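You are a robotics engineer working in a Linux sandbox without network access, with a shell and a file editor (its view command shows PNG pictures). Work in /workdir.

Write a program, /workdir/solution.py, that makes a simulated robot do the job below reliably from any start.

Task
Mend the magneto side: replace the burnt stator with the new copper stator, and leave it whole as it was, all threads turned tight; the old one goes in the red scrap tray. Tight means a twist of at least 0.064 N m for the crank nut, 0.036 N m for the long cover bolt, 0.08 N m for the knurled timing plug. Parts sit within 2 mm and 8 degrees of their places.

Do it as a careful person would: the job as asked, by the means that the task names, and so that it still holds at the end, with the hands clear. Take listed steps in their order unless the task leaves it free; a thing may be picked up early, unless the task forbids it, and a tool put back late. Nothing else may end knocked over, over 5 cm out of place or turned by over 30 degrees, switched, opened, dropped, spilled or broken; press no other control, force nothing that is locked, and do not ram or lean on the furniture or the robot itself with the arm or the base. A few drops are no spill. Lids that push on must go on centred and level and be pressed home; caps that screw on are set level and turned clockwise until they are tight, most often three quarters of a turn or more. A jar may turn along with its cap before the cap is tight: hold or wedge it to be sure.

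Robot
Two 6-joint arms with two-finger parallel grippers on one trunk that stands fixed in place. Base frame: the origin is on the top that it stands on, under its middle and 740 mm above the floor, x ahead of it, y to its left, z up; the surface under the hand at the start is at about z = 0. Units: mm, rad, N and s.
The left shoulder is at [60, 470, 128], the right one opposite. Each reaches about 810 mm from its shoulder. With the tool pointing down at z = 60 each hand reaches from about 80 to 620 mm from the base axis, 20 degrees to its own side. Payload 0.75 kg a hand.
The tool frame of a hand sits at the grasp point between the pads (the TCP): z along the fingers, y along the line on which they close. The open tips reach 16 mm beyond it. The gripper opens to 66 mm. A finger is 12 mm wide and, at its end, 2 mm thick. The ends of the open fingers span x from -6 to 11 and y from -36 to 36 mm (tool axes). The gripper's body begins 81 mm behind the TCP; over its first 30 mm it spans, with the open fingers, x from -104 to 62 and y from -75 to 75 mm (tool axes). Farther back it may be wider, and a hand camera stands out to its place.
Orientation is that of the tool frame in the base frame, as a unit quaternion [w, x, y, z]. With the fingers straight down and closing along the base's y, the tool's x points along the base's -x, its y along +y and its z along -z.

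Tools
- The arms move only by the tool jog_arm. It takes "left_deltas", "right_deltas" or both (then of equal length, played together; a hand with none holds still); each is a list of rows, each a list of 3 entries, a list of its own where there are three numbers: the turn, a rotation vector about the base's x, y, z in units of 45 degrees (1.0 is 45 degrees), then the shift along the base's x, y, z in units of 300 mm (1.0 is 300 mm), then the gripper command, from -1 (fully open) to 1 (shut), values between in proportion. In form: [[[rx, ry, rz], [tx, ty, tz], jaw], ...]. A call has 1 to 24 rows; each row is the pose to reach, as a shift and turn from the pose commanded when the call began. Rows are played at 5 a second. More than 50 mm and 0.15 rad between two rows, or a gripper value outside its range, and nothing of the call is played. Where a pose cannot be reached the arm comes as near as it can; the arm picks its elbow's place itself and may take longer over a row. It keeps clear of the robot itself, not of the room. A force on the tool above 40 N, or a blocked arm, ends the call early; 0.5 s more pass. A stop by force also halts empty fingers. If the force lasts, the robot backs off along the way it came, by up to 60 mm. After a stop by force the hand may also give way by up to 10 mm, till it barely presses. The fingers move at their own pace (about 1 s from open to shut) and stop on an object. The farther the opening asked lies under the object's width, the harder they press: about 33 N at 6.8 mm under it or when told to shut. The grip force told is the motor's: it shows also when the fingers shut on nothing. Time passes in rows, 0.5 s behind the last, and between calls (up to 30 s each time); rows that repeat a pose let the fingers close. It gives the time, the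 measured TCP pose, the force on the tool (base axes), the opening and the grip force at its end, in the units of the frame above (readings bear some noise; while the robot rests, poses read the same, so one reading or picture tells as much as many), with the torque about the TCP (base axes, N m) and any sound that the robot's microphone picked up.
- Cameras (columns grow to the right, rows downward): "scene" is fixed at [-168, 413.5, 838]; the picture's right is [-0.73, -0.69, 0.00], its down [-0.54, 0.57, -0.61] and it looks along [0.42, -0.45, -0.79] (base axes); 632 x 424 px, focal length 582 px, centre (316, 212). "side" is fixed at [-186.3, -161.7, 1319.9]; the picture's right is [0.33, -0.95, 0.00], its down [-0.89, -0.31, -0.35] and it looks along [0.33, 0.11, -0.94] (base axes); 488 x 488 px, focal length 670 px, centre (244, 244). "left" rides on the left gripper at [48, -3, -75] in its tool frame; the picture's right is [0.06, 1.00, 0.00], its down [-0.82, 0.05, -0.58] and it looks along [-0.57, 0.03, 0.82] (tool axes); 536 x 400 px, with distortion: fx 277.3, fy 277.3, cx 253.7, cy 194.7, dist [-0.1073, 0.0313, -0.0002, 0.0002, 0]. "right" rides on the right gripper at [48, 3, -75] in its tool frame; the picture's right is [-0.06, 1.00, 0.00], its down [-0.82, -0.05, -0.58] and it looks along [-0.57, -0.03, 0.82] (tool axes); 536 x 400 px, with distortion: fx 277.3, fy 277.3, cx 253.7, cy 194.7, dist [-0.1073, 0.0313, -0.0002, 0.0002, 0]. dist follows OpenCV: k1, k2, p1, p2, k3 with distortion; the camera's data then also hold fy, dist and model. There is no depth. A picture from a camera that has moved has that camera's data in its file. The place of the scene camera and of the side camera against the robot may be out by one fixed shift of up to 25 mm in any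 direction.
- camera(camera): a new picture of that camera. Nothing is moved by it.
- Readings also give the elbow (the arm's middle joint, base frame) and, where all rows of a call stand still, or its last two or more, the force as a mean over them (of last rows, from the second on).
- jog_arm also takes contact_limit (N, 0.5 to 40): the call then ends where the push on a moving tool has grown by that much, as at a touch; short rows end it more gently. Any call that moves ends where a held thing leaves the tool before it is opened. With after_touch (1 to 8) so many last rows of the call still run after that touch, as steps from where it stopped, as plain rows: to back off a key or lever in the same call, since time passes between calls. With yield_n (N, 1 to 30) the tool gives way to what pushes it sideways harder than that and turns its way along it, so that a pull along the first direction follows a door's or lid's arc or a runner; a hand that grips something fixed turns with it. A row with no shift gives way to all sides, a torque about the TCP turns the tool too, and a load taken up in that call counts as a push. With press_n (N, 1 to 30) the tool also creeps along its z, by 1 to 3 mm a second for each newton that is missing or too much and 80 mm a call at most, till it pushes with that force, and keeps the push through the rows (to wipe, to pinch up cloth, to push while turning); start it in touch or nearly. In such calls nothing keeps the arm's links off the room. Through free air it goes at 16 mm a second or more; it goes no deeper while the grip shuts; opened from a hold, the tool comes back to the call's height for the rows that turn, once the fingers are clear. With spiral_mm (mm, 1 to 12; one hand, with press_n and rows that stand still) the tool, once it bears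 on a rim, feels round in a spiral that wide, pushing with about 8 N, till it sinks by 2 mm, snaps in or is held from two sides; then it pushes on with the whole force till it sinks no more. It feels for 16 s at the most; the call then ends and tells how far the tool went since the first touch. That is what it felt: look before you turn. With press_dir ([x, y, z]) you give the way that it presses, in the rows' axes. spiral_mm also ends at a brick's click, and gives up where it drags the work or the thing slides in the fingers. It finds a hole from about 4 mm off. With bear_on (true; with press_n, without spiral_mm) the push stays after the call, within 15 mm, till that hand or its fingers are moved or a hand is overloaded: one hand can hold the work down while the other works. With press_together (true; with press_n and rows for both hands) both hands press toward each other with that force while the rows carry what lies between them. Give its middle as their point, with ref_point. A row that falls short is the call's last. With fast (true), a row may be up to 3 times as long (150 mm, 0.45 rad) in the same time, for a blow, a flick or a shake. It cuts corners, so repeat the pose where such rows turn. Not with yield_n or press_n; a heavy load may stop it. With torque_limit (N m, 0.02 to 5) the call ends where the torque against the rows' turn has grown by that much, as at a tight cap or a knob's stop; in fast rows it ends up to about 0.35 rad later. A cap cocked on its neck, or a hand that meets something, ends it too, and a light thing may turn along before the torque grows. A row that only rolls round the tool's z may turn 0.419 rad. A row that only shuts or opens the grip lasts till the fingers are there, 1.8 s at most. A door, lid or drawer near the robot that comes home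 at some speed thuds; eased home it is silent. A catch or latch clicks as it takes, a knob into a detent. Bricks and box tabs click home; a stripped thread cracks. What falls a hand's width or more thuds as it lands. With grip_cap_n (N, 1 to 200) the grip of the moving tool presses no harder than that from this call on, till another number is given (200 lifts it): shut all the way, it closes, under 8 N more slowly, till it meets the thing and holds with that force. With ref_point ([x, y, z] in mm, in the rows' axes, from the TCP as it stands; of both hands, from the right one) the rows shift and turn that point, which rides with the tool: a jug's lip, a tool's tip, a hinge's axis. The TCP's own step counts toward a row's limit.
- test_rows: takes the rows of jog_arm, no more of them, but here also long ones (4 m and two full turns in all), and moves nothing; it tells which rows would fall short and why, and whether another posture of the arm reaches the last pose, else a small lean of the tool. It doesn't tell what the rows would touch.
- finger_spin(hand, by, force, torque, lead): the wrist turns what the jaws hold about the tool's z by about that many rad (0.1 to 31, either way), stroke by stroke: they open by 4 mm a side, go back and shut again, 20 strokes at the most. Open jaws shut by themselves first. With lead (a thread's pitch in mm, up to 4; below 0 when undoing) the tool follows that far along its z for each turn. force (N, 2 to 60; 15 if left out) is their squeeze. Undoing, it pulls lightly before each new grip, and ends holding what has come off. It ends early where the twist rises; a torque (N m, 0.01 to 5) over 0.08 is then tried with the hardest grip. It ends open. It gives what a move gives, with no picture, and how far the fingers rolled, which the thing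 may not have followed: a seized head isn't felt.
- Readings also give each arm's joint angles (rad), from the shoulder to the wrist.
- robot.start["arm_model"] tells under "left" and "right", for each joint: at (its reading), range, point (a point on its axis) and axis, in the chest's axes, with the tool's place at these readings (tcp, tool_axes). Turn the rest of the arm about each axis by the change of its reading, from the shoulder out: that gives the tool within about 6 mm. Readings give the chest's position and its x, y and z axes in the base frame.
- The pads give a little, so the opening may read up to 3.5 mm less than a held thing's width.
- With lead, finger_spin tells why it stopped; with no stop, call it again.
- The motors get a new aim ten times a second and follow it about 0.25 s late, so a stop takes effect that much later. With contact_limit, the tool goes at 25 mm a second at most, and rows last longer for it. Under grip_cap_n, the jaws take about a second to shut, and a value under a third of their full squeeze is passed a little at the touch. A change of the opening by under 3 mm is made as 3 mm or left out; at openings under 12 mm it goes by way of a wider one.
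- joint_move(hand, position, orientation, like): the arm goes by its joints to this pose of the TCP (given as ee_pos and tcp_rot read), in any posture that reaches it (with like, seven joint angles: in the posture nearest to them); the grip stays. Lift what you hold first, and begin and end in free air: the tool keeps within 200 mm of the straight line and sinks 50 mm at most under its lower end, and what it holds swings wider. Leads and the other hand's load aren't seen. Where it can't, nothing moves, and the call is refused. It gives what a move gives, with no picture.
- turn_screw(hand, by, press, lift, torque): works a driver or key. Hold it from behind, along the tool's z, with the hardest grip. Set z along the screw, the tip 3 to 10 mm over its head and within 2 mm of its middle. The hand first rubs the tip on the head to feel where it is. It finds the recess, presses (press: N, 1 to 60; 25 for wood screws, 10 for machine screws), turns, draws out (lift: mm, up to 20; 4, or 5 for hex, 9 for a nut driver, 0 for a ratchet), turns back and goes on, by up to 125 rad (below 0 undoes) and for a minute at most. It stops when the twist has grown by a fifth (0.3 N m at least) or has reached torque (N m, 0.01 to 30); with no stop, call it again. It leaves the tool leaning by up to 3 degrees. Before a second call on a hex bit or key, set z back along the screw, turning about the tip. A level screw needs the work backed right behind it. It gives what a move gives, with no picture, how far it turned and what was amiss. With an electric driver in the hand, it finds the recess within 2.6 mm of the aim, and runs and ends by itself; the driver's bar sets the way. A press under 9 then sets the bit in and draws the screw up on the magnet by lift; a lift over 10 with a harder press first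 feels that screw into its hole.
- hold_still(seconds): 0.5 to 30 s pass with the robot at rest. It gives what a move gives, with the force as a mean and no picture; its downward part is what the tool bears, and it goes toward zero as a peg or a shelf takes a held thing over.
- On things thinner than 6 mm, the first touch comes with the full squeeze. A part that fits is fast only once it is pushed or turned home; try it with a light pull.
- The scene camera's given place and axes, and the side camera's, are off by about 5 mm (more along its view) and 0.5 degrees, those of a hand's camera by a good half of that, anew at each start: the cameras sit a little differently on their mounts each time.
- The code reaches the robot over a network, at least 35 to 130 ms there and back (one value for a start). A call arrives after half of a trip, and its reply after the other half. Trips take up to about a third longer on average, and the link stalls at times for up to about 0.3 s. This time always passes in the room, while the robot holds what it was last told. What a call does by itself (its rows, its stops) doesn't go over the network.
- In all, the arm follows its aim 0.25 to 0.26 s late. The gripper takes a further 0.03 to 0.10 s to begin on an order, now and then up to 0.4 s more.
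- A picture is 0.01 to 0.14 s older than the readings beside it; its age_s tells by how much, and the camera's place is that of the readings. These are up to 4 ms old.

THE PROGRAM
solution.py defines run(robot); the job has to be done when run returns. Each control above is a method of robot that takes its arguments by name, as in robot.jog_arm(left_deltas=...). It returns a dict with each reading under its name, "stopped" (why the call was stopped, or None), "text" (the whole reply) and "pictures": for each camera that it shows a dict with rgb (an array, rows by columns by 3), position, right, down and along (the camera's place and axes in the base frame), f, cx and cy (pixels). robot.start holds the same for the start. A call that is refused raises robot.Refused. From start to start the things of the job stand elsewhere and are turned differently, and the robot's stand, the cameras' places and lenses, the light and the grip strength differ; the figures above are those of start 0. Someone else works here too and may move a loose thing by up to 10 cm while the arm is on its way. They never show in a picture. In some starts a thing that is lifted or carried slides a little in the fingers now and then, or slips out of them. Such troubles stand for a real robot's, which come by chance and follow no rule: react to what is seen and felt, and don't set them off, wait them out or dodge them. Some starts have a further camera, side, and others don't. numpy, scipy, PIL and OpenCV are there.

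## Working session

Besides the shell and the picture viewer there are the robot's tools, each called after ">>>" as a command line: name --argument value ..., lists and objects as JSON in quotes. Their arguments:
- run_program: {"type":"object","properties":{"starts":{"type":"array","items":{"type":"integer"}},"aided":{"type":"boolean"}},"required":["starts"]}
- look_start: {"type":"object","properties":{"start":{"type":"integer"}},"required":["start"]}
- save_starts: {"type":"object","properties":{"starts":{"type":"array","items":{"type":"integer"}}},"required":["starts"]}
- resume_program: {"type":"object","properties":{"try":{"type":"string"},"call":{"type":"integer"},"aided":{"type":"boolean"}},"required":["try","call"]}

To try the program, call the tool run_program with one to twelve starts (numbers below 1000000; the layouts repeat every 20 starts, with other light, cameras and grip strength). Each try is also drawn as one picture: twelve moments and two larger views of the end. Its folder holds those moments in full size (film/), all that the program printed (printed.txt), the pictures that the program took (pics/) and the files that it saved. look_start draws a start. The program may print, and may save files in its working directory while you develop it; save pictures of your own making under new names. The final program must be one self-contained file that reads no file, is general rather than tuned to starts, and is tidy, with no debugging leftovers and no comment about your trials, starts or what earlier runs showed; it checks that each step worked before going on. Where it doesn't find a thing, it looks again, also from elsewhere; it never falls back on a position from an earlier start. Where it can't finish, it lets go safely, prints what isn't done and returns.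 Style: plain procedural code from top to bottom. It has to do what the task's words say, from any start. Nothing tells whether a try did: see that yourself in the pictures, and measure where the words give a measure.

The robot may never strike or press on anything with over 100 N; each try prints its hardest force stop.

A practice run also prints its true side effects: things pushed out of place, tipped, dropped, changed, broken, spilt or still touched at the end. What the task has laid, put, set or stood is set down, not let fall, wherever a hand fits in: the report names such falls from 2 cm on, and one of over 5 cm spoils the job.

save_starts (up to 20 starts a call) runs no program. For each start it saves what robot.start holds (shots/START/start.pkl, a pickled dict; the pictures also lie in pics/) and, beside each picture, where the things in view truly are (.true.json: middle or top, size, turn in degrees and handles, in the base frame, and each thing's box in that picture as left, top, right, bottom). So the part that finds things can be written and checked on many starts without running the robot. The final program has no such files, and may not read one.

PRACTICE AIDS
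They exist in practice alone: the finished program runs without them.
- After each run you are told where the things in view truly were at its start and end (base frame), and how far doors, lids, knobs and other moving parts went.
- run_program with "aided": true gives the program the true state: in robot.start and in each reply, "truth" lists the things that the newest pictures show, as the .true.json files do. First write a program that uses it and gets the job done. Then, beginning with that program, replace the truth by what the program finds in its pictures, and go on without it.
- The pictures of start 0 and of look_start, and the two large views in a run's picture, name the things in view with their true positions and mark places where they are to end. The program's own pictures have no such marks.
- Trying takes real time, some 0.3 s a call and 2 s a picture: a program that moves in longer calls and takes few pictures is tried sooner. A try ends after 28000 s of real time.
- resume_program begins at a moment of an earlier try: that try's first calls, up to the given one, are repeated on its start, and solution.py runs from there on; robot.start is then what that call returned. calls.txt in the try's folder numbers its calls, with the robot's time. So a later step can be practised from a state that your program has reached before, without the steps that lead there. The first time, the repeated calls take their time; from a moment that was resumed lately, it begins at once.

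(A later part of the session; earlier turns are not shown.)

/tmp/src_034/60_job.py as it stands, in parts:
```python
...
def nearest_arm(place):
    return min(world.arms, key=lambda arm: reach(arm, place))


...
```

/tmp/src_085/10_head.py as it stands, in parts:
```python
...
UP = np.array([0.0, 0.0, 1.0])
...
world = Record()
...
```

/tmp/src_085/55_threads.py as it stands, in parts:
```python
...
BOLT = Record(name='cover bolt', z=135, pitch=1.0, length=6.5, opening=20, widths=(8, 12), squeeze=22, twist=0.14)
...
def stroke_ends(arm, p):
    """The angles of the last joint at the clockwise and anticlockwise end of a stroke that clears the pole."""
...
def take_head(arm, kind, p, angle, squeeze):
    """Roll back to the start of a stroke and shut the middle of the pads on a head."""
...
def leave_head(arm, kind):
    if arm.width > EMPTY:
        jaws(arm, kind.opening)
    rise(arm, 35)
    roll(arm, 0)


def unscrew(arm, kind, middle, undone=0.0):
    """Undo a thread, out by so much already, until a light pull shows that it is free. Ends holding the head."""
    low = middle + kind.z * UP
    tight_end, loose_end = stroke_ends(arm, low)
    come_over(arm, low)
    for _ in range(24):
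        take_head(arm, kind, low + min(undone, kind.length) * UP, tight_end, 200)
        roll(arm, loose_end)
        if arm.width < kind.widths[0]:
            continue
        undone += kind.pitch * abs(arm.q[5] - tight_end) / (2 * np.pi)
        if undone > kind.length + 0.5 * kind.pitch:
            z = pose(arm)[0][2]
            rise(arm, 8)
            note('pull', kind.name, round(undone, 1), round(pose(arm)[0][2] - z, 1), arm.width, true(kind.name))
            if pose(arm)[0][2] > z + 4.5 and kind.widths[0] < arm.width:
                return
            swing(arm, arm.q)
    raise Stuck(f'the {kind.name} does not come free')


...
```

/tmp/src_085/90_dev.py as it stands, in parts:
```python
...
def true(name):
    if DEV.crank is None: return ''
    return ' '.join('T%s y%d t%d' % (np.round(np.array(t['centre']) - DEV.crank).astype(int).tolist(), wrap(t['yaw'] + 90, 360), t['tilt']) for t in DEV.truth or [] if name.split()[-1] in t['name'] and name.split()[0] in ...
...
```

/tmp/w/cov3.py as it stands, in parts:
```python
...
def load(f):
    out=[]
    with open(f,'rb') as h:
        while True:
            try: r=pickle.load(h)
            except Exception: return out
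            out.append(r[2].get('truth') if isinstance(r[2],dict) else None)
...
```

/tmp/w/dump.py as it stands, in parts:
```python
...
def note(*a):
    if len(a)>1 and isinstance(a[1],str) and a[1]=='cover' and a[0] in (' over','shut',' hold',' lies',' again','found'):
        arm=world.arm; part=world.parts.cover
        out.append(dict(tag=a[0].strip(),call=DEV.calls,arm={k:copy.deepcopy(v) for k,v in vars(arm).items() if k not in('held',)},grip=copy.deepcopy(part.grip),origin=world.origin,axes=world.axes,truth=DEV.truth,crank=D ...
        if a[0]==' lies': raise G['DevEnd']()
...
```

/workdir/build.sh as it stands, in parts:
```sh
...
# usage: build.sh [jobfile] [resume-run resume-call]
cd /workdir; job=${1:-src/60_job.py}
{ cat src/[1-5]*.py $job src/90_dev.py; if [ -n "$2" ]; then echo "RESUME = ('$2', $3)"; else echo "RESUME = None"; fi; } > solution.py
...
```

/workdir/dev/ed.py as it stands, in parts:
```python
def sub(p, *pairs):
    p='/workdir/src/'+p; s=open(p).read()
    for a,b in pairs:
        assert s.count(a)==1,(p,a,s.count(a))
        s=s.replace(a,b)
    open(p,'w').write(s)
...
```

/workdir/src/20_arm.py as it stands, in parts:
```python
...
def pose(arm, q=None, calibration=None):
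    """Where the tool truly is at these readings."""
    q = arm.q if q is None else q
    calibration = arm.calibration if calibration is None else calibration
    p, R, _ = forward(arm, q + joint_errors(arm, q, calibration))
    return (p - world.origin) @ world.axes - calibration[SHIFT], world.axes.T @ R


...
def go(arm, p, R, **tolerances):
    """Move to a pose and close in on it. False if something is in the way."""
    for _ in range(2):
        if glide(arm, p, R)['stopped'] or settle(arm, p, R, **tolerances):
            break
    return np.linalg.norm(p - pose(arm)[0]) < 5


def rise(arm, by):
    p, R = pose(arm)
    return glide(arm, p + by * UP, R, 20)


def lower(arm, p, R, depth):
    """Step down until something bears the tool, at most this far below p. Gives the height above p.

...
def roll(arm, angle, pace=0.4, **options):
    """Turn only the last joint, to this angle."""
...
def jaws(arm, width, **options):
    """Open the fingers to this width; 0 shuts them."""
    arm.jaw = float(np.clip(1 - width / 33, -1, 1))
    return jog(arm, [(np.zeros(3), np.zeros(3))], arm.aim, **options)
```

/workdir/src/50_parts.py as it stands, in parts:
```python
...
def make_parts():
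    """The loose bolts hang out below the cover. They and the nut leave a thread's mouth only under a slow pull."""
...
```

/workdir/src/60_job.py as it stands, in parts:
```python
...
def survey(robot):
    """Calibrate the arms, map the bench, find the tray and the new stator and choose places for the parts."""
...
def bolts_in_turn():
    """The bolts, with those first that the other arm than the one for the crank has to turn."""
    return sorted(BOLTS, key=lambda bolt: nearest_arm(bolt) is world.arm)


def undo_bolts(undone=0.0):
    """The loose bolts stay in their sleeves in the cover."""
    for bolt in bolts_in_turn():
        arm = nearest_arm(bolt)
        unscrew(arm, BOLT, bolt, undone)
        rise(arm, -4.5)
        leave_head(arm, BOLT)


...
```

```bash
cd /workdir; python /tmp/w/cov3.py 'runs/094_*'; grep -v "sight\|twist" runs/094_start603/log.txt | cut -c1-220 | head -70
```

```text
602 l 180 true [0.   0.25 0.11] belief [ 0.29  0.33 -0.02] err [-0.29 -0.08  0.13] worst 0.4 calls 0 [1, 1, 0]
604 l 180 true [ 0.25 -0.   -0.34] belief [ 0.63  0.07 -0.01] err [-0.38 -0.07 -0.33] worst 0.7 calls 0 [-56, 1, -3]
605 l 150 true [-0.75 -0.75 -0.1 ] belief [ 0.05 -0.16 -0.04] err [-0.8  -0.59 -0.06] worst 1.2 calls 0 [-21, 1, 19]
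606 r 180 true [-0.33 -0.   -0.21] belief [-0.01 -0.05 -0.19] err [-0.32  0.05 -0.02] worst 0.6 calls 0 [1, 2, -5]
607 r -180 true [-0.25  0.25 -0.  ] belief [ 0.54 -0.32 -0.06] err [-0.79  0.57  0.06] worst 0.4 calls 0 [-1, 2, 1]
608 l -180 true [ 0.   -0.25  0.1 ] belief [ 0.34 -0.33  0.23] err [-0.34  0.08 -0.13] worst 0.4 calls 0 [-2, 1, 19]
609 l -180 true [-0.25  0.5  -0.01] belief [ 0.39  0.04 -0.06] err [-0.64  0.46  0.05] worst 0.6 calls 0 [-1, -2, 1]
610 r -180 true [-0.25 -0.   -0.21] belief [0.37 0.03 0.05] err [-0.62 -0.03 -0.26] worst 0.5 calls 0 [-1, 1, 1]
611 r -180 true [ 0.75 -0.25 -0.01] belief [0.85 0.3  0.09] err [-0.1  -0.55 -0.1 ] worst 0.8 calls 0 [1, 0, 0]
mean [-0.09 -0.03 -0.08  0.38 -0.01 -0.   -0.48 -0.02 -0.08  0.61  0.  ]
sd   [0.4  0.34 0.14 0.25 0.22 0.11 0.23 0.37 0.14 0.26 0.  ]
[0 0] == survey the bench
[18 24] fingers left 7 [ 0.01 -0.05  0.88] [0.03 0.02 0.11]
[33 46] fingers right 7 [-0.    0.44  0.65] [0.04 0.01 0.09]
[66 81] tray [ 31.31 210.97   0.  ] 0.85 copper [-131.54 -179.93    0.  ] 0.67 T[33, 211, 11] y30 t0 T[-134, -179, 8] y87 t0
[66 81] spots right -10.07 crank nut [-165.  -85.] washer [ 115. -225.] flywheel [ 190. -315.] cover [  95. -510.]
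[66 81] == undo the cover bolts
[136 208] pull cover bolt 7.7 7.9 8.8 T[71, -38, 88] y0 t0 T[-3, 80, 102] y175 t1 T[-68, -42, 88] y0 t0
[191 314] pull cover bolt 7.7 6.0 8.8 T[71, -38, 88] y1 t0 T[41, 181, 9] y38 t86 T[-67, -42, 99] y-161 t1
[242 411] pull cover bolt 7.7 6.1 8.8 T[71, -37, 100] y-179 t0 T[41, 181, 9] y38 t86 T[-68, -42, 94] y-161 t0
[246 416] == take off the cover
[255 429] shut cover 28.6 [  2.07  -0.44 144.87] T[-1, 8, 94] y0 t0
[259 439] lifted cover [  1.55  -0.29 210.78] T[-1, 9, 159] y0 t1
[267 452] down cover 0.2 T[95, -503, 34] y1 t0
[290 501] == take off the crank nut
[342 600] pull crank nut 8.6 6.6 16.0 T[1, 0, 118] y-79 t0
[343 601] shut crank nut 16.0 [  0.05  -1.48 130.95] T[1, 0, 118] y-79 t0
[344 604] lifted crank nut [  0.84   0.09 137.79] T[2, 1, 125] y-79 t1
[352 619] down crank nut -2.2 T[-167, -82, 6] y120 t0
[355 622] == take off the washer
[365 636] shut washer 22.3 [  1.55   3.24 110.1 ] T[-1, 0, 96] y-8 t0
[367 639] lifted washer [  2.43   4.84 133.58] T[0, 2, 119] y-8 t0
[374 649] down washer 0.6 T[115, -224, 2] y-7 t0
[377 652] == take off the flywheel
[390 671] shut flywheel 27.2 [  2.67  -0.15 100.76] T[0, 0, 75] y0 t0
[393 675] lifted flywheel [  3.35   2.44 160.51] T[1, 2, 135] y0 t0
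[394 678] STOP stopped in row 7 (right hand): the held thing left the tool; the commanded pose is now the measured one
[395 679] LOST the flywheel left the fingers [ 101.09 -196.15  167.66] T[256, -284, 19] y-66 t180
[401 685]  guess flywheel [  30.72 -143.82   61.81] -179.1 t 19 0.47 0.41 67 False
[401 685]  guess flywheel [  30.68 -145.49   63.76] -178.3 t 10 0.45 0.39 64 False
[403 692]  guess flywheel [ 129.3  -375.83   38.15] -17.2 t 50 0.69 0.69 108 False
[406 702]  guess flywheel [  9.56 -39.25  68.67] 136.8 t 13 0.71 0.71 115 True
[406 702]  guess flywheel [ -1.65 -17.32  52.11] 10.3 t 13 0.71 0.71 116 True
[406 702] found flywheel [  9.56 -39.25  68.67] 136.8 t 13 
[406 702]  grip [-0.22  0.05 -0.98] 167 0.0
[409 712]  again [ 0.53 -1.01  1.88] 137.8 t 14 0.35 0.35
[414 717]  guess flywheel [ 36.66 185.55   3.33] -25.8 t 0 0.3 0.3 47 False
[414 717]  guess flywheel [ -6.34 -39.34  81.9 ] 93.1 t 24 0.61 0.61 94 False
[414 717]  guess flywheel [-19.34 -41.85  88.71] -148.4 t 34 0.6 0.6 90 False
[416 727]  guess flywheel [ 253.37 -279.86   -7.24] -67.7 t 0 0.44 0.44 69 False
[416 727]  guess flywheel [ 272.83 -298.26   -0.36] 115.6 t 0 0.42 0.42 65 False
[416 727]  guess flywheel [18.85  5.04 70.15] 91.9 t 35 0.65 0.65 111 False
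[416 727]  guess flywheel [ 246.6  -274.96   -1.3 ] 68.9 t 3 0.65 0.65 102 False
[419 740]  guess flywheel [ 30.06 182.32   2.02] -179.9 t 0 0.31 0.31 51 False
[419 740]  guess flywheel [ 44.88 192.73   3.33] -150.1 t 0 0.3 0.3 49 False
[419 740]  guess flywheel [ 20.37  10.9  110.72] 88.5 t 53 0.7 0.7 110 False
[419 740]  guess flywheel [ 7.83 -8.44 89.7 ] 20.5 t 15 0.61 0.61 99 False
[423 753]  guess flywheel [ 268.86 -283.73   -0.5 ] -136.7 t 0 0.39 0.39 65 False
[423 753]  guess flywheel [ 257.9  -290.68    0.1 ] -61.5 t 0 0.21 0.21 36 False
[423 753]  guess flywheel [ 260.06 -280.36    5.29] 144.4 t 8 0.68 0.68 110 False
[423 753]  guess flywheel [ 267.54 -285.45   -9.5 ] -147.8 t 2 0.58 0.58 96 False
[426 763]  guess flywheel [ 50.44 159.04  27.06] -101.4 t 50 0.55 0.51 78 False
[426 763]  guess flywheel [ 48.63 103.53  76.58] 61.0 t 35 0.49 0.49 76 False
[428 767]  guess flywheel [-13.86 197.44  -2.49] 118.9 t 0 0.31 0.31 51 False
[428 767]  guess flywheel [-14.89 195.31   1.01] 118.6 t 0 0.29 0.29 47 False
[428 767]  guess flywheel [-24.24 168.76  33.18] -9.8 t 21 0.53 0.53 82 False
[428 767]  guess flywheel [  0.81 202.59   8.83] -116.5 t 7 0.53 0.53 87 False
[431 776]  guess flywheel [-61.38 135.98  34.56] -156.4 t 49 0.72 0.72 108 True
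[431 776]  guess flywheel [-17.92 176.18  13.94] -7.0 t 16 0.54 0.48 76 False
[431 776] found flywheel [-61.38 135.98  34.56] -156.4 t 49 
[431 776]  grip [-0.71 -0.24 -0.66] -116 100
[431 776] STUCK the flywheel has fallen where the hand cannot get at it Traceback (most recent call last):
  File "solution.py", line 1981, in run
    step()
    ~~~~^^
  File "solution.py", line 1968, in <lambda>
    ('take off the flywheel', lambda: put_aside(parts.flywheel)),
                                      ~~~~~~~~~^^^^^^^^^^^^^^^^
  File "solution.py", line 1574, in put_aside
    handle(world.arm, part, (np.eye(3), part.spot), lambda: set_down(world.arm, part.spot))
    ~~~~~~^^^^^^^^^^^^^^^^^^^^^^^^^^^^^^^^^^^^^^^^^^^^^^^^^^^^^^^^^^^^^^^^^^^^^^^^^^^^^^^^^
```

View /workdir/runs/094_start603/film.png

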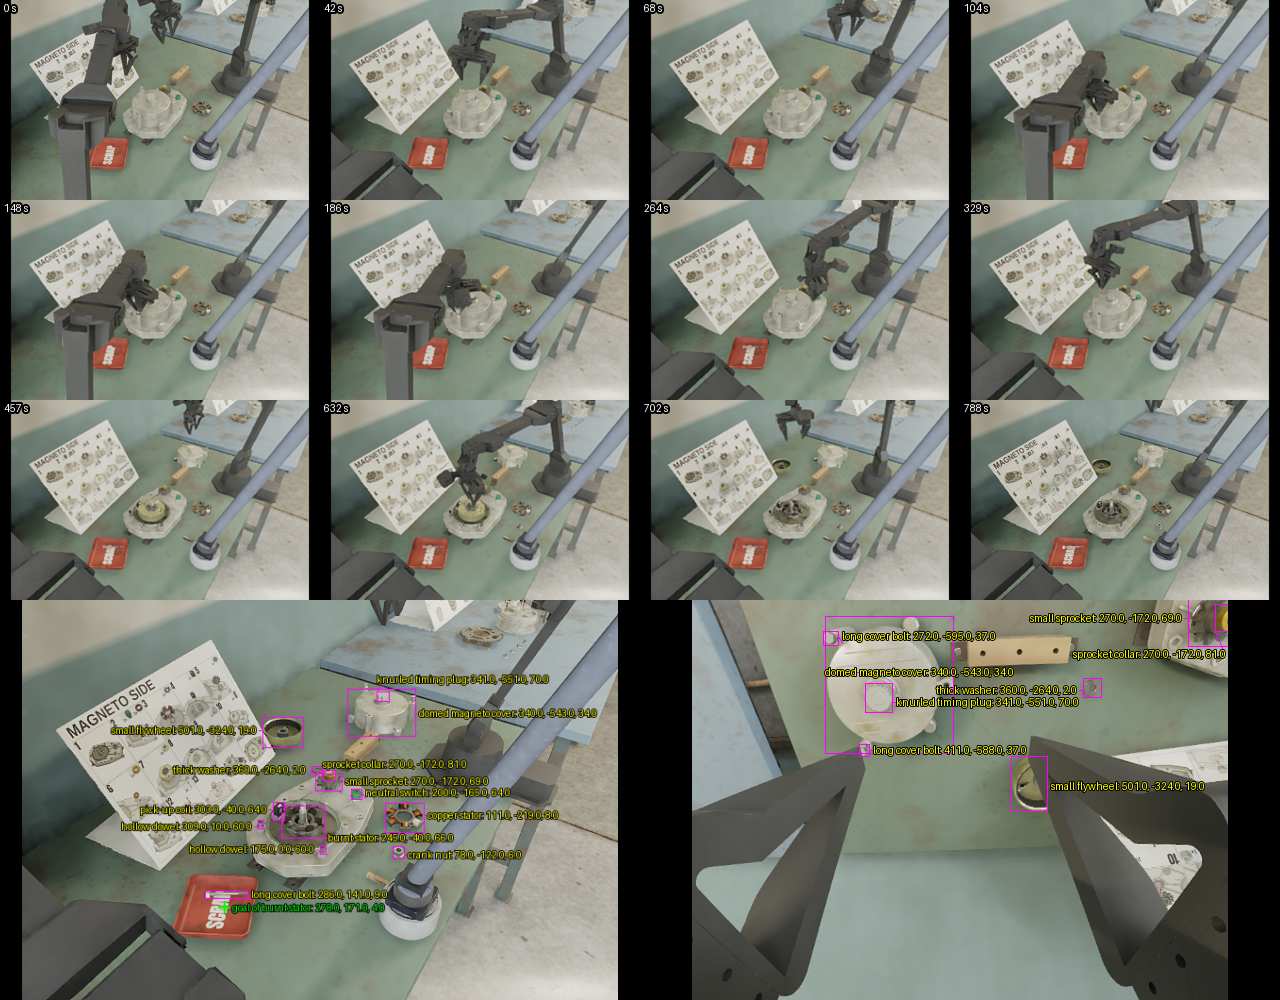

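```bash
cd /workdir; cat > /tmp/w/bt.py <<'E'
import pickle,sys,numpy as np
run,a,b,h=sys.argv[1],int(sys.argv[2]),int(sys.argv[3]),sys.argv[4]
with open(f'/workdir/runs/{run}/rec.pkl','rb') as f:
    for i in range(b+1):
        try: n,k,r=pickle.load(f)
        except EOFError: break
        if i>=a:
            rows=k.get(h+'_deltas')
            print(i,n,len(rows) if rows else '', np.round(np.array(rows[-1][1])*300,1) if rows else '',round(rows[-1][2],2) if rows else '',r.get(h+'_ee_pos'),'w',r.get(h+'_grip_width'),'F',r.get(h+'_force'),(r.get('stopped') or '')[:60],[(t['centre'],t['yaw'],t['tilt']) for t in r.get('truth',[]) if 'bolt' in t['name'] and t['centre'][1]>float(sys.argv[5])], [l for l in r['text'].split('\n') if 'heard' in l])
E
python /tmp/w/bt.py 094_start603 128 146 left 0 | cut -c1-250
```

```text
128 jog_arm 14 [0. 0. 0.] 1.0 [236.8, 38.3, 146.1] w 8.8 F [-0.1, -0.4, 1.5]  [([242.0, 40.0, 95.0], 144.0, 1)] []
129 jog_arm 1 [0. 0. 0.] 0.39 [236.2, 38.2, 146.1] w 19.7 F [0.7, -1.4, 0.6]  [([242.0, 40.0, 94.0], 145.0, 0)] []
130 jog_arm 14 [0. 0. 0.] 0.39 [236.2, 38.9, 145.3] w 19.7 F [2.1, -4.4, 1.5]  [([242.0, 40.0, 94.0], 145.0, 0)] []
131 jog_arm 4 [ 0.5 -0.4  0.2] 0.39 [236.7, 39.1, 145.3] w 19.7 F [-0.3, 1.8, 0.1]  [([242.0, 40.0, 94.0], 145.0, 0)] []
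132 jog_arm 4 [-0.4 -0.1  0.1] 0.39 [236.7, 39.1, 145.4] w 19.7 F [-1.1, 2.8, -1.4]  [([242.0, 40.0, 94.0], 145.0, 0)] []
133 jog_arm 4 [-0.2 -0.1  0.1] 0.39 [236.0, 38.7, 145.4] w 19.7 F [2.7, -4.3, 1.6]  [([242.0, 40.0, 94.0], 145.0, 0)] []
134 jog_arm 1 [0. 0. 0.] 1.0 [236.1, 38.0, 145.2] w 8.8 F [4.8, -11.5, 6.2]  [([242.0, 40.0, 94.0], 140.0, 0)] []
135 jog_arm 14 [0. 0. 0.] 1.0 [236.8, 38.8, 145.9] w 8.8 F [1.1, -1.1, -0.3]  [([242.0, 40.0, 94.0], 85.0, 0)] []
136 jog_arm 3 [ 1.2  0.1 13.6] 1.0 [236.3, 39.7, 153.8] w 8.8 F [1.4, -3.2, -2.1]  [([242.0, 40.0, 102.0], 85.0, 1)] []
137 jog_arm 3 [ -0.5   1.8 -13.2] 1.0 [237.0, 40.1, 148.6] w 8.8 F [-4.6, 9.2, -4.7]  [([242.0, 41.0, 97.0], 85.0, 1)] []
138 jog_arm 1 [0. 0. 0.] 0.39 [237.0, 41.0, 148.7] w 19.7 F [-3.1, 7.0, -1.4]  [([242.0, 42.0, 100.0], 66.0, 0)] []
139 jog_arm 4 [ 0.2  1.5 42.9] 0.39 [237.1, 41.2, 185.2] w 19.7 F [-2.6, 6.1, -6.3]  [([300.0, 122.0, 39.0], -60.0, 113)] []
140 jog_arm 7 [0. 0. 0.] 0.39 [237.1, 41.0, 185.9] w 19.7 F [1.9, -4.3, -0.2]  [([286.0, 141.0, 9.0], -52.0, 86)] []
141 jog_arm    [237.1, 41.0, 185.9] w 19.7 F [1.7, -4.5, 0.8]  [([286.0, 141.0, 9.0], -52.0, 86)] []
142 jog_arm 15 [ 72.2 369.1 131.8] 0.39 [312.1, 410.4, 323.6] w 19.7 F [3.4, -0.9, -0.8]  [([286.0, 141.0, 9.0], -52.0, 86)] []
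143 jog_arm 4 [-8.7 51.6 -2.1] 0.39 [302.5, 460.8, 324.5] w 19.7 F [6.0, -0.3, 6.2]  [([286.0, 141.0, 9.0], -52.0, 86)] []
144 jog_arm    [302.2, 460.8, 324.2] w 19.7 F [5.7, -0.6, 4.3]  [([286.0, 141.0, 9.0], -52.0, 86)] []
145 camera    None w None F None  [([286.0, 141.0, 9.0], -52.0, 86)] []
146 jog_arm    [302.1, 460.8, 324.1] w 19.7 F [4.6, -1.5, 3.1]  [([286.0, 141.0, 9.0], -52.0, 86)] []
```

```bash
cd /workdir; cat > /tmp/w/rel.py <<'E'
import glob,pickle,re,sys,numpy as np,os
np.set_printoptions(precision=1,suppress=True,linewidth=200)
def load(f,upto):
    out=[]
    with open(f,'rb') as h:
        while len(out)<=upto:
            try: r=pickle.load(h)
            except Exception: break
            out.append(({k:v for k,v in r[2].items() if k!='pictures'} if isinstance(r[2],dict) else {},r[1]))
    return out
rows=[]
for d in sorted(sum((glob.glob(p) for p in sys.argv[1:]),[])):
    if not os.path.exists(d+'/rec.pkl') or not os.path.exists(d+'/log.txt'): continue
    log=open(d+'/log.txt').read()
    ms=list(re.finditer(r'\[(\d+) \d+\] pull cover bolt (\S+) (\S+) \S+ T\[',log))
    if not ms: continue
    L=load(d+'/rec.pkl',int(ms[-1].group(1))+40)
    for m in ms:
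        if float(m.group(3))<4.5: print('short pull',d,m.group(0)); continue
        n=int(m.group(1)); h='left' if 'left_deltas' in L[n][1] else 'right'
        k=n+1
        while k<len(L) and L[k][0].get(h+'_grip_width',0)<15: k+=1
        if k+1>=len(L): continue
        p=np.array(L[n][0][h+'_ee_pos'])
        def b(j): return min((t for t in L[j][0]['truth'] if 'bolt' in t['name']),key=lambda t:np.linalg.norm(np.array(t['centre'][:2])-p[:2]))
        a,c=b(k-1),b(k+1)
        drift=np.array(L[k-1][0][h+'_ee_pos'])-L[n-1][0][h+'_ee_pos']
        rows.append((np.hypot(*drift[:2]),drift[2],a['centre'][2],abs((c['yaw']-a['yaw']+180)%360-180),c['centre'][2],k-n))
rows=np.array(rows); print(len(rows)); print('mean',rows.mean(0))
for lo,hi in ((0,.5),(.5,1),(1,1.5),(1.5,2),(2,9)):
    s=rows[(rows[:,0]>=lo)&(rows[:,0]<hi)]
    if len(s): print(lo,hi,len(s),'spin med %.0f p90 %.0f max %.0f'%(np.median(s[:,3]),np.percentile(s[:,3],90),s[:,3].max()),'z before',s[:,2].mean().round(1),'z after',np.unique(s[:,4],return_counts=True))
E
python /tmp/w/rel.py 'runs/07[4-6]*' 'runs/08[0-4]*' 'runs/09[2-4]*' | head -20
grep -H "LOST the flywheel left" runs/0[4-9]*/log.txt | grep -v "^runs/0\(8[6-9]\|9[01]\)" | cut -c6-160 | head -40
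```

```text
231
mean [ 0.8  1.2 95.5  6.5 93.8  2. ]
0 0.5 76 spin med 0 p90 4 max 53 z before 95.5 z after (array([94.]), array([76]))
0.5 1 87 spin med 0 p90 22 max 108 z before 95.3 z after (array([94.]), array([87]))
1 1.5 55 spin med 1 p90 41 max 145 z before 95.8 z after (array([39., 94.]), array([ 1, 54]))
1.5 2 12 spin med 0 p90 18 max 21 z before 95.5 z after (array([94.]), array([12]))
2 9 1 spin med 8 p90 8 max 8 z before 97.0 z after (array([94.]), array([1]))
040_start203/log.txt:[665 1136] LOST the flywheel left the fingers [-194.09  -87.81  166.66] T[-123, -67, 50] y-4 t51
040_start207/log.txt:[604 1028] LOST the flywheel left the fingers [  51.33 -152.38  167.78] T[13, -97, 91] y1 t18
040_start210/log.txt:[620 1011] LOST the flywheel left the fingers [-70.84 -72.29 168.92] T[4, -27, 92] y-20 t31
040_start215/log.txt:[778 1294] LOST the flywheel left the fingers [-119.81   63.31  165.4 ] T[-367, 105, -721] y-84 t180
040_start219/log.txt:[767 1194] LOST the flywheel left the fingers [-157.99  135.19  166.23] T[-245, 231, -5] y114 t61
041_start200/log.txt:[688 1048] LOST the flywheel left the fingers [-89.8   36.93 170.19] T[-23, 27, 94] y0 t21
041_start200/log.txt:[715 1087] LOST the flywheel left the fingers [-182.81   74.29   63.59] T[-180, 80, 19] y39 t0
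041_start200/log.txt:[760 1142] LOST the flywheel left the fingers [-182.17   76.85  168.39] T[-1088, 207, -721] y-100 t0
041_start202/log.txt:[1113 1841] LOST the flywheel left the fingers [-39.5   30.85 167.16] T[0, 0, 85] y3 t4
041_start202/log.txt:[1188 1948] LOST the flywheel left the fingers [-33.56  33.03 168.83] T[0, 0, 75] y-3 t0
041_start202/log.txt:[1242 2026] LOST the flywheel left the fingers [-240.73  157.33  167.39] T[-165, 146, 21] y28 t2
041_start202/log.txt:[1613 2633] LOST the flywheel left the fingers [-101.27   99.86  168.8 ] T[-157, 141, 19] y-49 t180
041_start203/log.txt:[672 1068] LOST the flywheel left the fingers [  2.91   4.51 121.33] T[0, 0, 75] y-4 t0
041_start203/log.txt:[895 1491] LOST the flywheel left the fingers [-110.38  -48.03  169.66] 
042_start200/log.txt:[1334 1958] LOST the flywheel left the fingers [-84.69 146.86 167.15] T[-69, 279, 19] y118 t0
042_start200/log.txt:[1386 2035] LOST the flywheel left the fingers [-69.54 117.7  168.56] T[-129, 238, 19] y-120 t180
042_start202/log.txt:[1285 2012] LOST the flywheel left the fingers [-177.5   136.19  168.2 ] T[-118, 120, 19] y29 t0
042_start202/log.txt:[1339 2081] LOST the flywheel left the fingers [-118.6   116.47  167.9 ] T[-263, 59, 19] y-172 t0
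042_start203/log.txt:[823 1370] LOST the flywheel left the fingers [-223.86  -93.61  141.38] T[-217, -101, 19] y-11 t0
042_start203/log.txt:[870 1427] LOST the flywheel left the fingers [-194.4   -83.34  168.28] T[-262, -69, 19] y11 t180
042_start205/log.txt:[706 1141] LOST the flywheel left the fingers [-176.59  144.59  167.27] T[-127, 108, 19] y7 t0
042_start205/log.txt:[752 1197] LOST the flywheel left the fingers [-176.69  143.38  167.2 ] T[-129, 106, 19] y7 t0
042_start207/log.txt:[1266 2143] LOST the flywheel left the fingers [ 102.8  -444.74  166.18] T[177, -469, 19] y-75 t180
047_start301/log.txt:[531 883] LOST the flywheel left the fingers [  0.98  -1.71 168.04] T[-17, 23, 91] y-9 t30
047_start306/log.txt:[476 798] LOST the flywheel left the fingers [ -21.81 -253.04  129.4 ] T[-25, -256, 19] y-1 t0
050_start1009/log.txt:[422 721] LOST the flywheel left the fingers [  2.19  -5.68 137.06] T[0, 0, 75] y8 t0
075_start517/log.txt:[378 685] LOST the flywheel left the fingers [ -0.25   4.8  136.47] T[0, 0, 75] y7 t0
075_start518/log.txt:[429 774] LOST the flywheel left the fingers [ 186.28 -257.12   63.89] T[171, -248, 19] y0 t0
075_start519/log.txt:[394 679] LOST the flywheel left the fingers [  2.26  -3.41 125.02] T[0, 0, 75] y9 t0
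075_start519/log.txt:[420 713] LOST the flywheel left the fingers [-77.72  68.95 166.14] T[-21, 19, 92] y8 t30
075_start519/log.txt:[566 952] LOST the flywheel left the fingers [-159.09  143.57  167.14] T[-178, 159, 19] y1 t0
076_start529/log.txt:[555 950] LOST the flywheel left the fingers [  4.36  -1.95 164.65] T[-175, 213, 7] y170 t166
080_start2039/log.txt:[415 714] LOST the flywheel left the fingers [  0.45  -3.68 136.24] T[0, 0, 75] y7 t0
084_start567/log.txt:[410 727] LOST the flywheel left the fingers [ 191.36 -379.71   62.67] T[192, -382, 19] y0 t0
094_start603/log.txt:[395 679] LOST the flywheel left the fingers [ 101.09 -196.15  167.66] T[256, -284, 19] y-66 t180
094_start608/log.txt:[555 908] LOST the flywheel left the fingers [-233.96   67.92   94.43] T[-232, 75, 19] y2 t0
```

```bash
cd /workdir; cat > /tmp/w/e3.py <<'E'
exec(open('/workdir/dev/ed.py').read())
sub('55_threads.py',
("""    \"\"\"Undo a thread, out by so much already, until a light pull shows that it is free. Ends holding the head.\"\"\"
""","""    \"\"\"Undo a thread, out by so much already, until a light pull shows that it is free.

    Ends holding the head, and gives the tool's pose from before the pull.
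    \"\"\"
"""),
("""            z = pose(arm)[0][2]
            rise(arm, 8)
            note('pull', kind.name, round(undone, 1), round(pose(arm)[0][2] - z, 1), arm.width, true(kind.name))
            if pose(arm)[0][2] > z + 4.5 and kind.widths[0] < arm.width:
                return
""","""            p, R = pose(arm)
            rise(arm, 8)
            note('pull', kind.name, round(undone, 1), round(pose(arm)[0][2] - p[2], 1), arm.width, true(kind.name))
            if pose(arm)[0][2] > p[2] + 4.5 and kind.widths[0] < arm.width:
                return p, R
"""))
sub('60_job.py',
("""    \"\"\"The loose bolts stay in their sleeves in the cover.\"\"\"
""","""    \"\"\"The loose bolts stay in their sleeves. Each is set back on its thread, since it may jump out if let fall.\"\"\"
"""),
("""        unscrew(arm, BOLT, bolt, undone)
        rise(arm, -4.5)
""","""        go(arm, *unscrew(arm, BOLT, bolt, undone), within=0.5, height_within=0.8)
"""))
E
python /tmp/w/e3.py
cat > dev/pull_hook.py <<'E'
def run(robot):
    world.parts = parts = make_parts()
    try:
        survey(robot)
        for bolt in bolts_in_turn():
            arm = nearest_arm(bolt)
            go(arm, *unscrew(arm, BOLT, bolt, 0.0), within=0.5, height_within=0.8)
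            for k in range(7):
                jaws(arm, 20); roll(arm, arm.q[5]); low = bolt + (BOLT.z + BOLT.length) * UP; a, b = stroke_ends(arm, low)
                take_head(arm, BOLT, low, a + (b - a) * k / 8, 200); roll(arm, b)
                p, R = pose(arm); rise(arm, 8)
                note('pull', BOLT.name, 0.0, round(pose(arm)[0][2] - p[2], 1), arm.width, true(BOLT.name))
                go(arm, p, R, within=0.5, height_within=0.8)
            leave_head(arm, BOLT)
    except (Stuck, Lost, robot.Refused) as trouble:
        note('STUCK', trouble)
E
cat src/60_job.py dev/pull_hook.py > /tmp/w/job_pull.py; ./build.sh /tmp/w/job_pull.py; sed -i 's/int(ms\[-1\].group(1))+40/int(ms[-1].group(1))+60/' /tmp/w/rel.py
```

```text
(no output)
```

>>> run_program --starts '[603,612,613,614,615,616]' --aided true

```text
start 603: the program ran to its end; ended at 1027 s after 698 calls; force stops 0; side effects: none; picture: runs/095_start603/film.png
truly, at the start (base frame, mm): small sprocket middle [270.0, -172.0, 69.0], turned -90.0 degrees; domed magneto cover middle [244.0, -31.0, 94.0], turned -90.0 degrees; neutral switch middle [200.0, -165.0, 64.0], turned -90.0 degrees; copper stator middle [111.0, -219.0, 8.0], turned -3.0 degrees; sprocket collar middle [270.0, -172.0, 81.0], turned -90.0 degrees; long cover bolt middle [316.0, -78.0, 88.0], turned -90.0 degrees; long cover bolt middle [242.0, 40.0, 88.0], turned -90.0 degrees; long cover bolt middle [177.0, -82.0, 88.0], turned -90.0 degrees; knurled timing plug middle [245.0, -40.0, 130.0], turned -90.0 degrees; mag scrap top [278.0, 171.0, 4.0], turned -60.0 degrees; red scrap tray middle [278.0, 171.0, 11.0], turned -60.0 degrees; leaflet middle [545.0, -41.0, 133.0], turned -84.0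 degrees
truly, at the end (base frame, mm): small sprocket middle [270.0, -172.0, 69.0], turned -90.0 degrees; domed magneto cover middle [244.0, -32.0, 94.0], turned -90.0 degrees; neutral switch middle [200.0, -165.0, 64.0], turned -90.0 degrees; copper stator middle [111.0, -219.0, 8.0], turned -3.0 degrees; sprocket collar middle [270.0, -172.0, 81.0], turned -90.0 degrees; long cover bolt middle [316.0, -78.0, 94.0], turned 92.0 degrees; long cover bolt middle [242.0, 40.0, 94.0], turned 85.0 degrees; long cover bolt middle [177.0, -82.0, 94.0], turned 49.0 degrees; knurled timing plug middle [245.0, -40.0, 130.0], turned -90.0 degrees; mag scrap top [278.0, 171.0, 4.0], turned -60.0 degrees; leaflet middle [545.0, -41.0, 133.0], turned -84.0 degrees; red scrap tray middle [278.0, 171.0, 11.0], turned -60.0 degrees

start 612: the program ran to its end; ended at 1025 s after 655 calls; force stops 0; side effects: none; picture: runs/095_start612/film.png
truly, at the start (base frame, mm): small sprocket middle [270.0, -172.0, 69.0], turned -90.0 degrees; domed magneto cover middle [244.0, -31.0, 94.0], turned -90.0 degrees; neutral switch middle [200.0, -165.0, 64.0], turned -90.0 degrees; copper stator middle [77.0, -273.0, 8.0], turned -135.0 degrees; sprocket collar middle [270.0, -172.0, 81.0], turned -90.0 degrees; long cover bolt middle [316.0, -77.0, 88.0], turned -90.0 degrees; long cover bolt middle [242.0, 40.0, 88.0], turned -90.0 degrees; long cover bolt middle [177.0, -82.0, 88.0], turned -90.0 degrees; knurled timing plug middle [245.0, -40.0, 130.0], turned -90.0 degrees; mag scrap top [218.0, 167.0, 4.0], turned -70.0 degrees; red scrap tray middle [218.0, 167.0, 11.0], turned -70.0 degrees; leaflet middle [543.0, -57.0, 133.0], turned -94.0 degrees
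truly, at the end (base frame, mm): small sprocket middle [270.0, -172.0, 69.0], turned -90.0 degrees; domed magneto cover middle [244.0, -31.0, 94.0], turned -90.0 degrees; neutral switch middle [200.0, -165.0, 64.0], turned -90.0 degrees; copper stator middle [77.0, -273.0, 8.0], turned -135.0 degrees; sprocket collar middle [270.0, -172.0, 81.0], turned -90.0 degrees; long cover bolt middle [316.0, -77.0, 94.0], turned -27.0 degrees; long cover bolt middle [242.0, 40.0, 94.0], turned 87.0 degrees; long cover bolt middle [177.0, -82.0, 94.0], turned 107.0 degrees; knurled timing plug middle [245.0, -40.0, 130.0], turned -90.0 degrees; mag scrap top [218.0, 167.0, 4.0], turned -70.0 degrees; leaflet middle [543.0, -57.0, 133.0], turned -94.0 degrees; red scrap tray middle [218.0, 167.0, 11.0], turned -70.0 degrees

start 613: the program ran to its end; ended at 993 s after 681 calls; force stops 0; side effects: none; picture: runs/095_start613/film.png
truly, at the start (base frame, mm): small sprocket middle [220.0, -122.0, 69.0], turned -90.0 degrees; domed magneto cover middle [194.0, 19.0, 94.0], turned -90.0 degrees; neutral switch middle [150.0, -115.0, 64.0], turned -90.0 degrees; copper stator middle [138.0, -290.0, 8.0], turned -44.0 degrees; sprocket collar middle [220.0, -122.0, 81.0], turned -90.0 degrees; long cover bolt middle [266.0, -28.0, 88.0], turned -90.0 degrees; long cover bolt middle [192.0, 90.0, 88.0], turned -90.0 degrees; long cover bolt middle [127.0, -32.0, 88.0], turned -90.0 degrees; knurled timing plug middle [195.0, 10.0, 130.0], turned -90.0 degrees; mag scrap top [283.0, 243.0, 4.0], turned -87.0 degrees; leaflet middle [444.0, -108.0, 133.0], turned -77.0 degrees; red scrap tray middle [283.0, 243.0, 11.0], turned -87.0 degrees
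truly, at the end (base frame, mm): small sprocket middle [220.0, -122.0, 69.0], turned -90.0 degrees; domed magneto cover middle [194.0, 18.0, 94.0], turned -90.0 degrees; neutral switch middle [150.0, -115.0, 64.0], turned -90.0 degrees; copper stator middle [138.0, -290.0, 8.0], turned -44.0 degrees; sprocket collar middle [220.0, -122.0, 81.0], turned -90.0 degrees; long cover bolt middle [266.0, -28.0, 94.0], turned -140.0 degrees; long cover bolt middle [192.0, 90.0, 94.0], turned 25.0 degrees; long cover bolt middle [127.0, -32.0, 94.0], turned -108.0 degrees; knurled timing plug middle [195.0, 10.0, 130.0], turned -90.0 degrees; mag scrap top [283.0, 243.0, 4.0], turned -87.0 degrees; red scrap tray middle [283.0, 243.0, 11.0], turned -87.0 degrees; leaflet middle [444.0, -108.0, 133.0], turned -77.0 degrees

start 614: the program ran to its end; ended at 1020 s after 677 calls; force stops 0; side effects: none; picture: runs/095_start614/film.png
truly, at the start (base frame, mm): small sprocket middle [270.0, -72.0, 69.0], turned -90.0 degrees; domed magneto cover middle [244.0, 69.0, 94.0], turned -90.0 degrees; neutral switch middle [200.0, -65.0, 64.0], turned -90.0 degrees; copper stator middle [122.0, -194.0, 8.0], turned -21.0 degrees; sprocket collar middle [270.0, -72.0, 81.0], turned -90.0 degrees; long cover bolt middle [316.0, 22.0, 88.0], turned -90.0 degrees; long cover bolt middle [242.0, 140.0, 88.0], turned -90.0 degrees; long cover bolt middle [177.0, 18.0, 88.0], turned -90.0 degrees; knurled timing plug middle [245.0, 60.0, 130.0], turned -90.0 degrees; mag scrap top [189.0, 297.0, 4.0], turned -72.0 degrees; red scrap tray middle [189.0, 297.0, 11.0], turned -72.0 degrees; leaflet middle [494.0, 50.0, 133.0], turned -94.0 degrees
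truly, at the end (base frame, mm): small sprocket middle [270.0, -72.0, 69.0], turned -90.0 degrees; domed magneto cover middle [244.0, 69.0, 94.0], turned -90.0 degrees; neutral switch middle [200.0, -65.0, 64.0], turned -90.0 degrees; copper stator middle [122.0, -194.0, 8.0], turned -21.0 degrees; sprocket collar middle [270.0, -72.0, 81.0], turned -90.0 degrees; long cover bolt middle [316.0, 22.0, 94.0], turned -84.0 degrees; long cover bolt middle [242.0, 140.0, 94.0], turned -29.0 degrees; long cover bolt middle [177.0, 18.0, 94.0], turned 80.0 degrees; knurled timing plug middle [245.0, 60.0, 130.0], turned -90.0 degrees; mag scrap top [189.0, 297.0, 4.0], turned -72.0 degrees; leaflet middle [494.0, 50.0, 133.0], turned -94.0 degrees; red scrap tray middle [189.0, 297.0, 11.0], turned -72.0 degrees

start 615: the program ran to its end; ended at 1143 s after 795 calls; force stops 0; side effects: none; picture: runs/095_start615/film.png
truly, at the start (base frame, mm): small sprocket middle [220.0, -72.0, 69.0], turned -90.0 degrees; domed magneto cover middle [194.0, 69.0, 94.0], turned -90.0 degrees; neutral switch middle [150.0, -65.0, 64.0], turned -90.0 degrees; copper stator middle [99.0, -218.0, 8.0], turned 17.0 degrees; sprocket collar middle [220.0, -72.0, 81.0], turned -90.0 degrees; long cover bolt middle [266.0, 22.0, 88.0], turned -90.0 degrees; long cover bolt middle [192.0, 140.0, 88.0], turned -90.0 degrees; long cover bolt middle [127.0, 18.0, 88.0], turned -90.0 degrees; knurled timing plug middle [195.0, 60.0, 130.0], turned -90.0 degrees; mag scrap top [223.0, 324.0, 4.0], turned -96.0 degrees; red scrap tray middle [223.0, 324.0, 11.0], turned -96.0 degrees; leaflet middle [402.0, 12.0, 133.0], turned -86.0 degrees
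truly, at the end (base frame, mm): small sprocket middle [220.0, -72.0, 69.0], turned -90.0 degrees; domed magneto cover middle [194.0, 69.0, 94.0], turned -90.0 degrees; neutral switch middle [150.0, -65.0, 64.0], turned -90.0 degrees; copper stator middle [99.0, -218.0, 8.0], turned 17.0 degrees; sprocket collar middle [220.0, -72.0, 81.0], turned -90.0 degrees; long cover bolt middle [266.0, 22.0, 94.0], turned 95.0 degrees; long cover bolt middle [192.0, 140.0, 94.0], turned -149.0 degrees; long cover bolt middle [127.0, 18.0, 94.0], turned 138.0 degrees; knurled timing plug middle [195.0, 60.0, 130.0], turned -90.0 degrees; mag scrap top [223.0, 324.0, 4.0], turned -96.0 degrees; leaflet middle [402.0, 12.0, 133.0], turned -86.0 degrees; red scrap tray middle [223.0, 324.0, 11.0], turned -96.0 degrees

start 616: the program ran to its end; ended at 1029 s after 667 calls; force stops 0; side effects: none; picture: runs/095_start616/film.png
truly, at the start (base frame, mm): small sprocket middle [270.0, -72.0, 69.0], turned -90.0 degrees; domed magneto cover middle [244.0, 69.0, 94.0], turned -90.0 degrees; neutral switch middle [200.0, -65.0, 64.0], turned -90.0 degrees; copper stator middle [61.0, -233.0, 8.0], turned 158.0 degrees; sprocket collar middle [270.0, -72.0, 81.0], turned -90.0 degrees; long cover bolt middle [316.0, 22.0, 88.0], turned -90.0 degrees; long cover bolt middle [242.0, 140.0, 88.0], turned -90.0 degrees; long cover bolt middle [177.0, 18.0, 88.0], turned -90.0 degrees; knurled timing plug middle [245.0, 60.0, 130.0], turned -90.0 degrees; mag scrap top [210.0, 274.0, 4.0], turned -95.0 degrees; red scrap tray middle [210.0, 274.0, 11.0], turned -95.0 degrees; leaflet middle [513.0, -98.0, 133.0], turned -88.0 degrees
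truly, at the end (base frame, mm): small sprocket middle [270.0, -72.0, 69.0], turned -90.0 degrees; domed magneto cover middle [244.0, 68.0, 94.0], turned -90.0 degrees; neutral switch middle [200.0, -65.0, 64.0], turned -90.0 degrees; copper stator middle [61.0, -233.0, 8.0], turned 158.0 degrees; sprocket collar middle [270.0, -72.0, 81.0], turned -90.0 degrees; long cover bolt middle [316.0, 23.0, 94.0], turned -146.0 degrees; long cover bolt middle [242.0, 140.0, 94.0], turned 91.0 degrees; long cover bolt middle [177.0, 18.0, 94.0], turned 17.0 degrees; knurled timing plug middle [245.0, 60.0, 130.0], turned -90.0 degrees; mag scrap top [210.0, 274.0, 4.0], turned -95.0 degrees; leaflet middle [513.0, -98.0, 133.0], turned -88.0 degrees; red scrap tray middle [210.0, 274.0, 11.0], turned -95.0 degrees
```

```bash
cd /workdir; sed -i "s/^rows=np.array(rows); print(len(rows))/rows=np.array(rows); pickle.dump(rows,open('\/tmp\/w\/rel.pkl','wb')); print(len(rows))/" /tmp/w/rel.py; python /tmp/w/rel.py 'runs/095*' | head; python - <<'E'
import pickle,numpy as np
np.set_printoptions(precision=1,suppress=True)
r=pickle.load(open('/tmp/w/rel.pkl','rb'))
for z in np.unique(r[:,2]): s=r[r[:,2]==z]; print(z,len(s),np.sort(s[:,3])[-8:])
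print(r[np.argsort(-r[:,3])[:8]]); print(np.percentile(r[:,5],[50,90,100]))
E
grep -h "LOST\|STOP\|MISS\|STUCK\|REFUSED\|out of reach\|thud" runs/095_*/log.txt | head
```

```text
short pull runs/095_start603 [154 235] pull cover bolt 0.0 4.2 8.8 T[
short pull runs/095_start614 [554 852] pull cover bolt 0.0 4.1 8.7 T[
short pull runs/095_start614 [579 888] pull cover bolt 0.0 3.2 8.7 T[
short pull runs/095_start616 [641 995] pull cover bolt 0.0 3.4 10.0 T[
short pull runs/095_start616 [663 1023] pull cover bolt 0.0 3.3 8.8 T[
139
mean [ 0.5  0.4 94.   0.5 93.9 10.1]
0 0.5 79 spin med 0 p90 1 max 41 z before 93.9 z after (array([88., 93., 94.]), array([ 2,  2, 75]))
0.5 1 50 spin med 0 p90 0 max 2 z before 94.1 z after (array([93., 94.]), array([ 1, 49]))
1 1.5 6 spin med 0 p90 0 max 1 z before 94.0 z after (array([94.]), array([6]))
88.0 2 [0. 0.]
93.0 5 [ 0.  0.  0. 18. 41.]
94.0 120 [1. 1. 1. 1. 1. 1. 1. 2.]
95.0 9 [0. 0. 0. 0. 0. 0. 1. 1.]
96.0 3 [1. 1. 1.]
[[ 0.4  0.1 93.  41.  93.   4. ]
 [ 0.4 -0.1 93.  18.  93.   3. ]
 [ 0.7 -0.5 94.   2.  94.  11. ]
 [ 0.4  0.7 95.   1.  94.   5. ]
 [ 1.2  0.9 94.   1.  94.  27. ]
 [ 0.5  0.2 94.   1.  94.  27. ]
 [ 1.7  0.8 94.   1.  94.  27. ]
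 [ 0.4  0.  94.   1.  94.   2. ]]
[ 6. 27. 27.]
[589 936] STOP stopped in row 1 (right hand): the held thing left the tool; the commanded pose is now the measured one
[591 874] STOP stopped in row 11 (left hand): the held thing left the tool; the commanded pose is now the measured one
[221 330] STOP stopped in row 3 (left hand): the held thing left the tool; the commanded pose is now the measured one
[129 201] STOP stopped in row 14 (left hand): the held thing left the tool; the commanded pose is now the measured one
[702 1021] STOP stopped in row 11 (left hand): the held thing left the tool; the commanded pose is now the measured one
[427 665] STOP stopped in row 3 (left hand): the held thing left the tool; the commanded pose is now the measured one
[471 726] MISS cover bolt 0.0 [-57.54 -40.82 142.16] [-66.23 -43.58 141.5 ]
```

```bash
cd /workdir; python - <<'E'
import glob,pickle,numpy as np
for d in sorted(glob.glob('runs/095*')):
    F=[]
    with open(d+'/rec.pkl','rb') as f:
        while True:
            try: n,k,r=pickle.load(f)
            except EOFError: break
            for h in('left','right'):
                if h+'_deltas' in k: F.append((np.linalg.norm(r[h+'_force']),r[h+'_grip_width']))
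    F=np.array(F); print(d,np.percentile(F[F[:,1]<12,0],[50,90,99,100]).round(),np.percentile(F[F[:,1]>12,0],[50,90,99,100]).round())
E
grep -B2 -A3 "STOP" runs/095_start603/log.txt runs/095_start612/log.txt runs/095_start613/log.txt| cut -c1-200 | head -30
```

```text
runs/095_start603 [ 6. 11. 14. 18.] [ 4. 10. 14. 15.]
runs/095_start612 [ 6. 10. 14. 16.] [ 5.  9. 14. 16.]
runs/095_start613 [ 5. 11. 15. 16.] [ 4.  9. 15. 17.]
runs/095_start614 [ 6. 12. 19. 21.] [ 5. 12. 18. 21.]
runs/095_start615 [ 5. 11. 15. 20.] [ 4. 10. 15. 17.]
runs/095_start616 [ 6. 12. 21. 22.] [ 5. 12. 19. 22.]
runs/095_start612/log.txt-[568 905] pull cover bolt 0.0 6.2 8.8 T[71, -37, 100] y-118 t1 T[-3, 80, 94] y177 t0 T[-68, -42, 94] y-163 t0
runs/095_start612/log.txt-[579 922] pull cover bolt 0.0 6.3 8.3 T[70, -38, 100] y-47 t1 T[-3, 80, 94] y177 t0 T[-68, -42, 94] y-163 t0
runs/095_start612/log.txt:[589 936] STOP stopped in row 1 (right hand): the held thing left the tool; the commanded pose is now the measured one
runs/095_start612/log.txt-[602 954] pull cover bolt 0.0 7.0 8.8 T[71, -37, 101] y-58 t0 T[-3, 80, 94] y177 t0 T[-68, -42, 94] y-163 t0
runs/095_start612/log.txt-[613 968] pull cover bolt 0.0 6.9 8.8 T[71, -37, 101] y-58 t0 T[-3, 80, 94] y177 t0 T[-68, -42, 94] y-163 t0
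runs/095_start612/log.txt-[628 988] pull cover bolt 0.0 6.6 8.8 T[71, -37, 100] y62 t1 T[-3, 80, 94] y177 t0 T[-68, -42, 94] y-163 t0
--
runs/095_start613/log.txt-[559 827] pull cover bolt 7.7 5.7 8.7 T[71, -38, 94] y-50 t0 T[-3, 79, 99] y177 t0 T[-68, -42, 94] y-18 t0
runs/095_start613/log.txt-[580 858] pull cover bolt 0.0 6.4 8.7 T[71, -38, 94] y-50 t0 T[-3, 80, 100] y114 t0 T[-68, -42, 94] y-18 t0
runs/095_start613/log.txt:[591 874] STOP stopped in row 11 (left hand): the held thing left the tool; the commanded pose is now the measured one
runs/095_start613/log.txt-[593 876] pull cover bolt 0.0 7.3 0.0 T[71, -38, 94] y-50 t0 T[-3, 80, 93] y80 t0 T[-68, -42, 94] y-18 t0
runs/095_start613/log.txt-[606 894] pull cover bolt 0.0 6.7 9.9 T[71, -38, 94] y-50 t0 T[-3, 79, 100] y-156 t0 T[-68, -42, 94] y-18 t0
runs/095_start613/log.txt-[623 918] pull cover bolt 0.0 7.3 9.9 T[71, -38, 94] y-50 t0 T[-3, 79, 101] y38 t1 T[-68, -42, 94] y-18 t0
```

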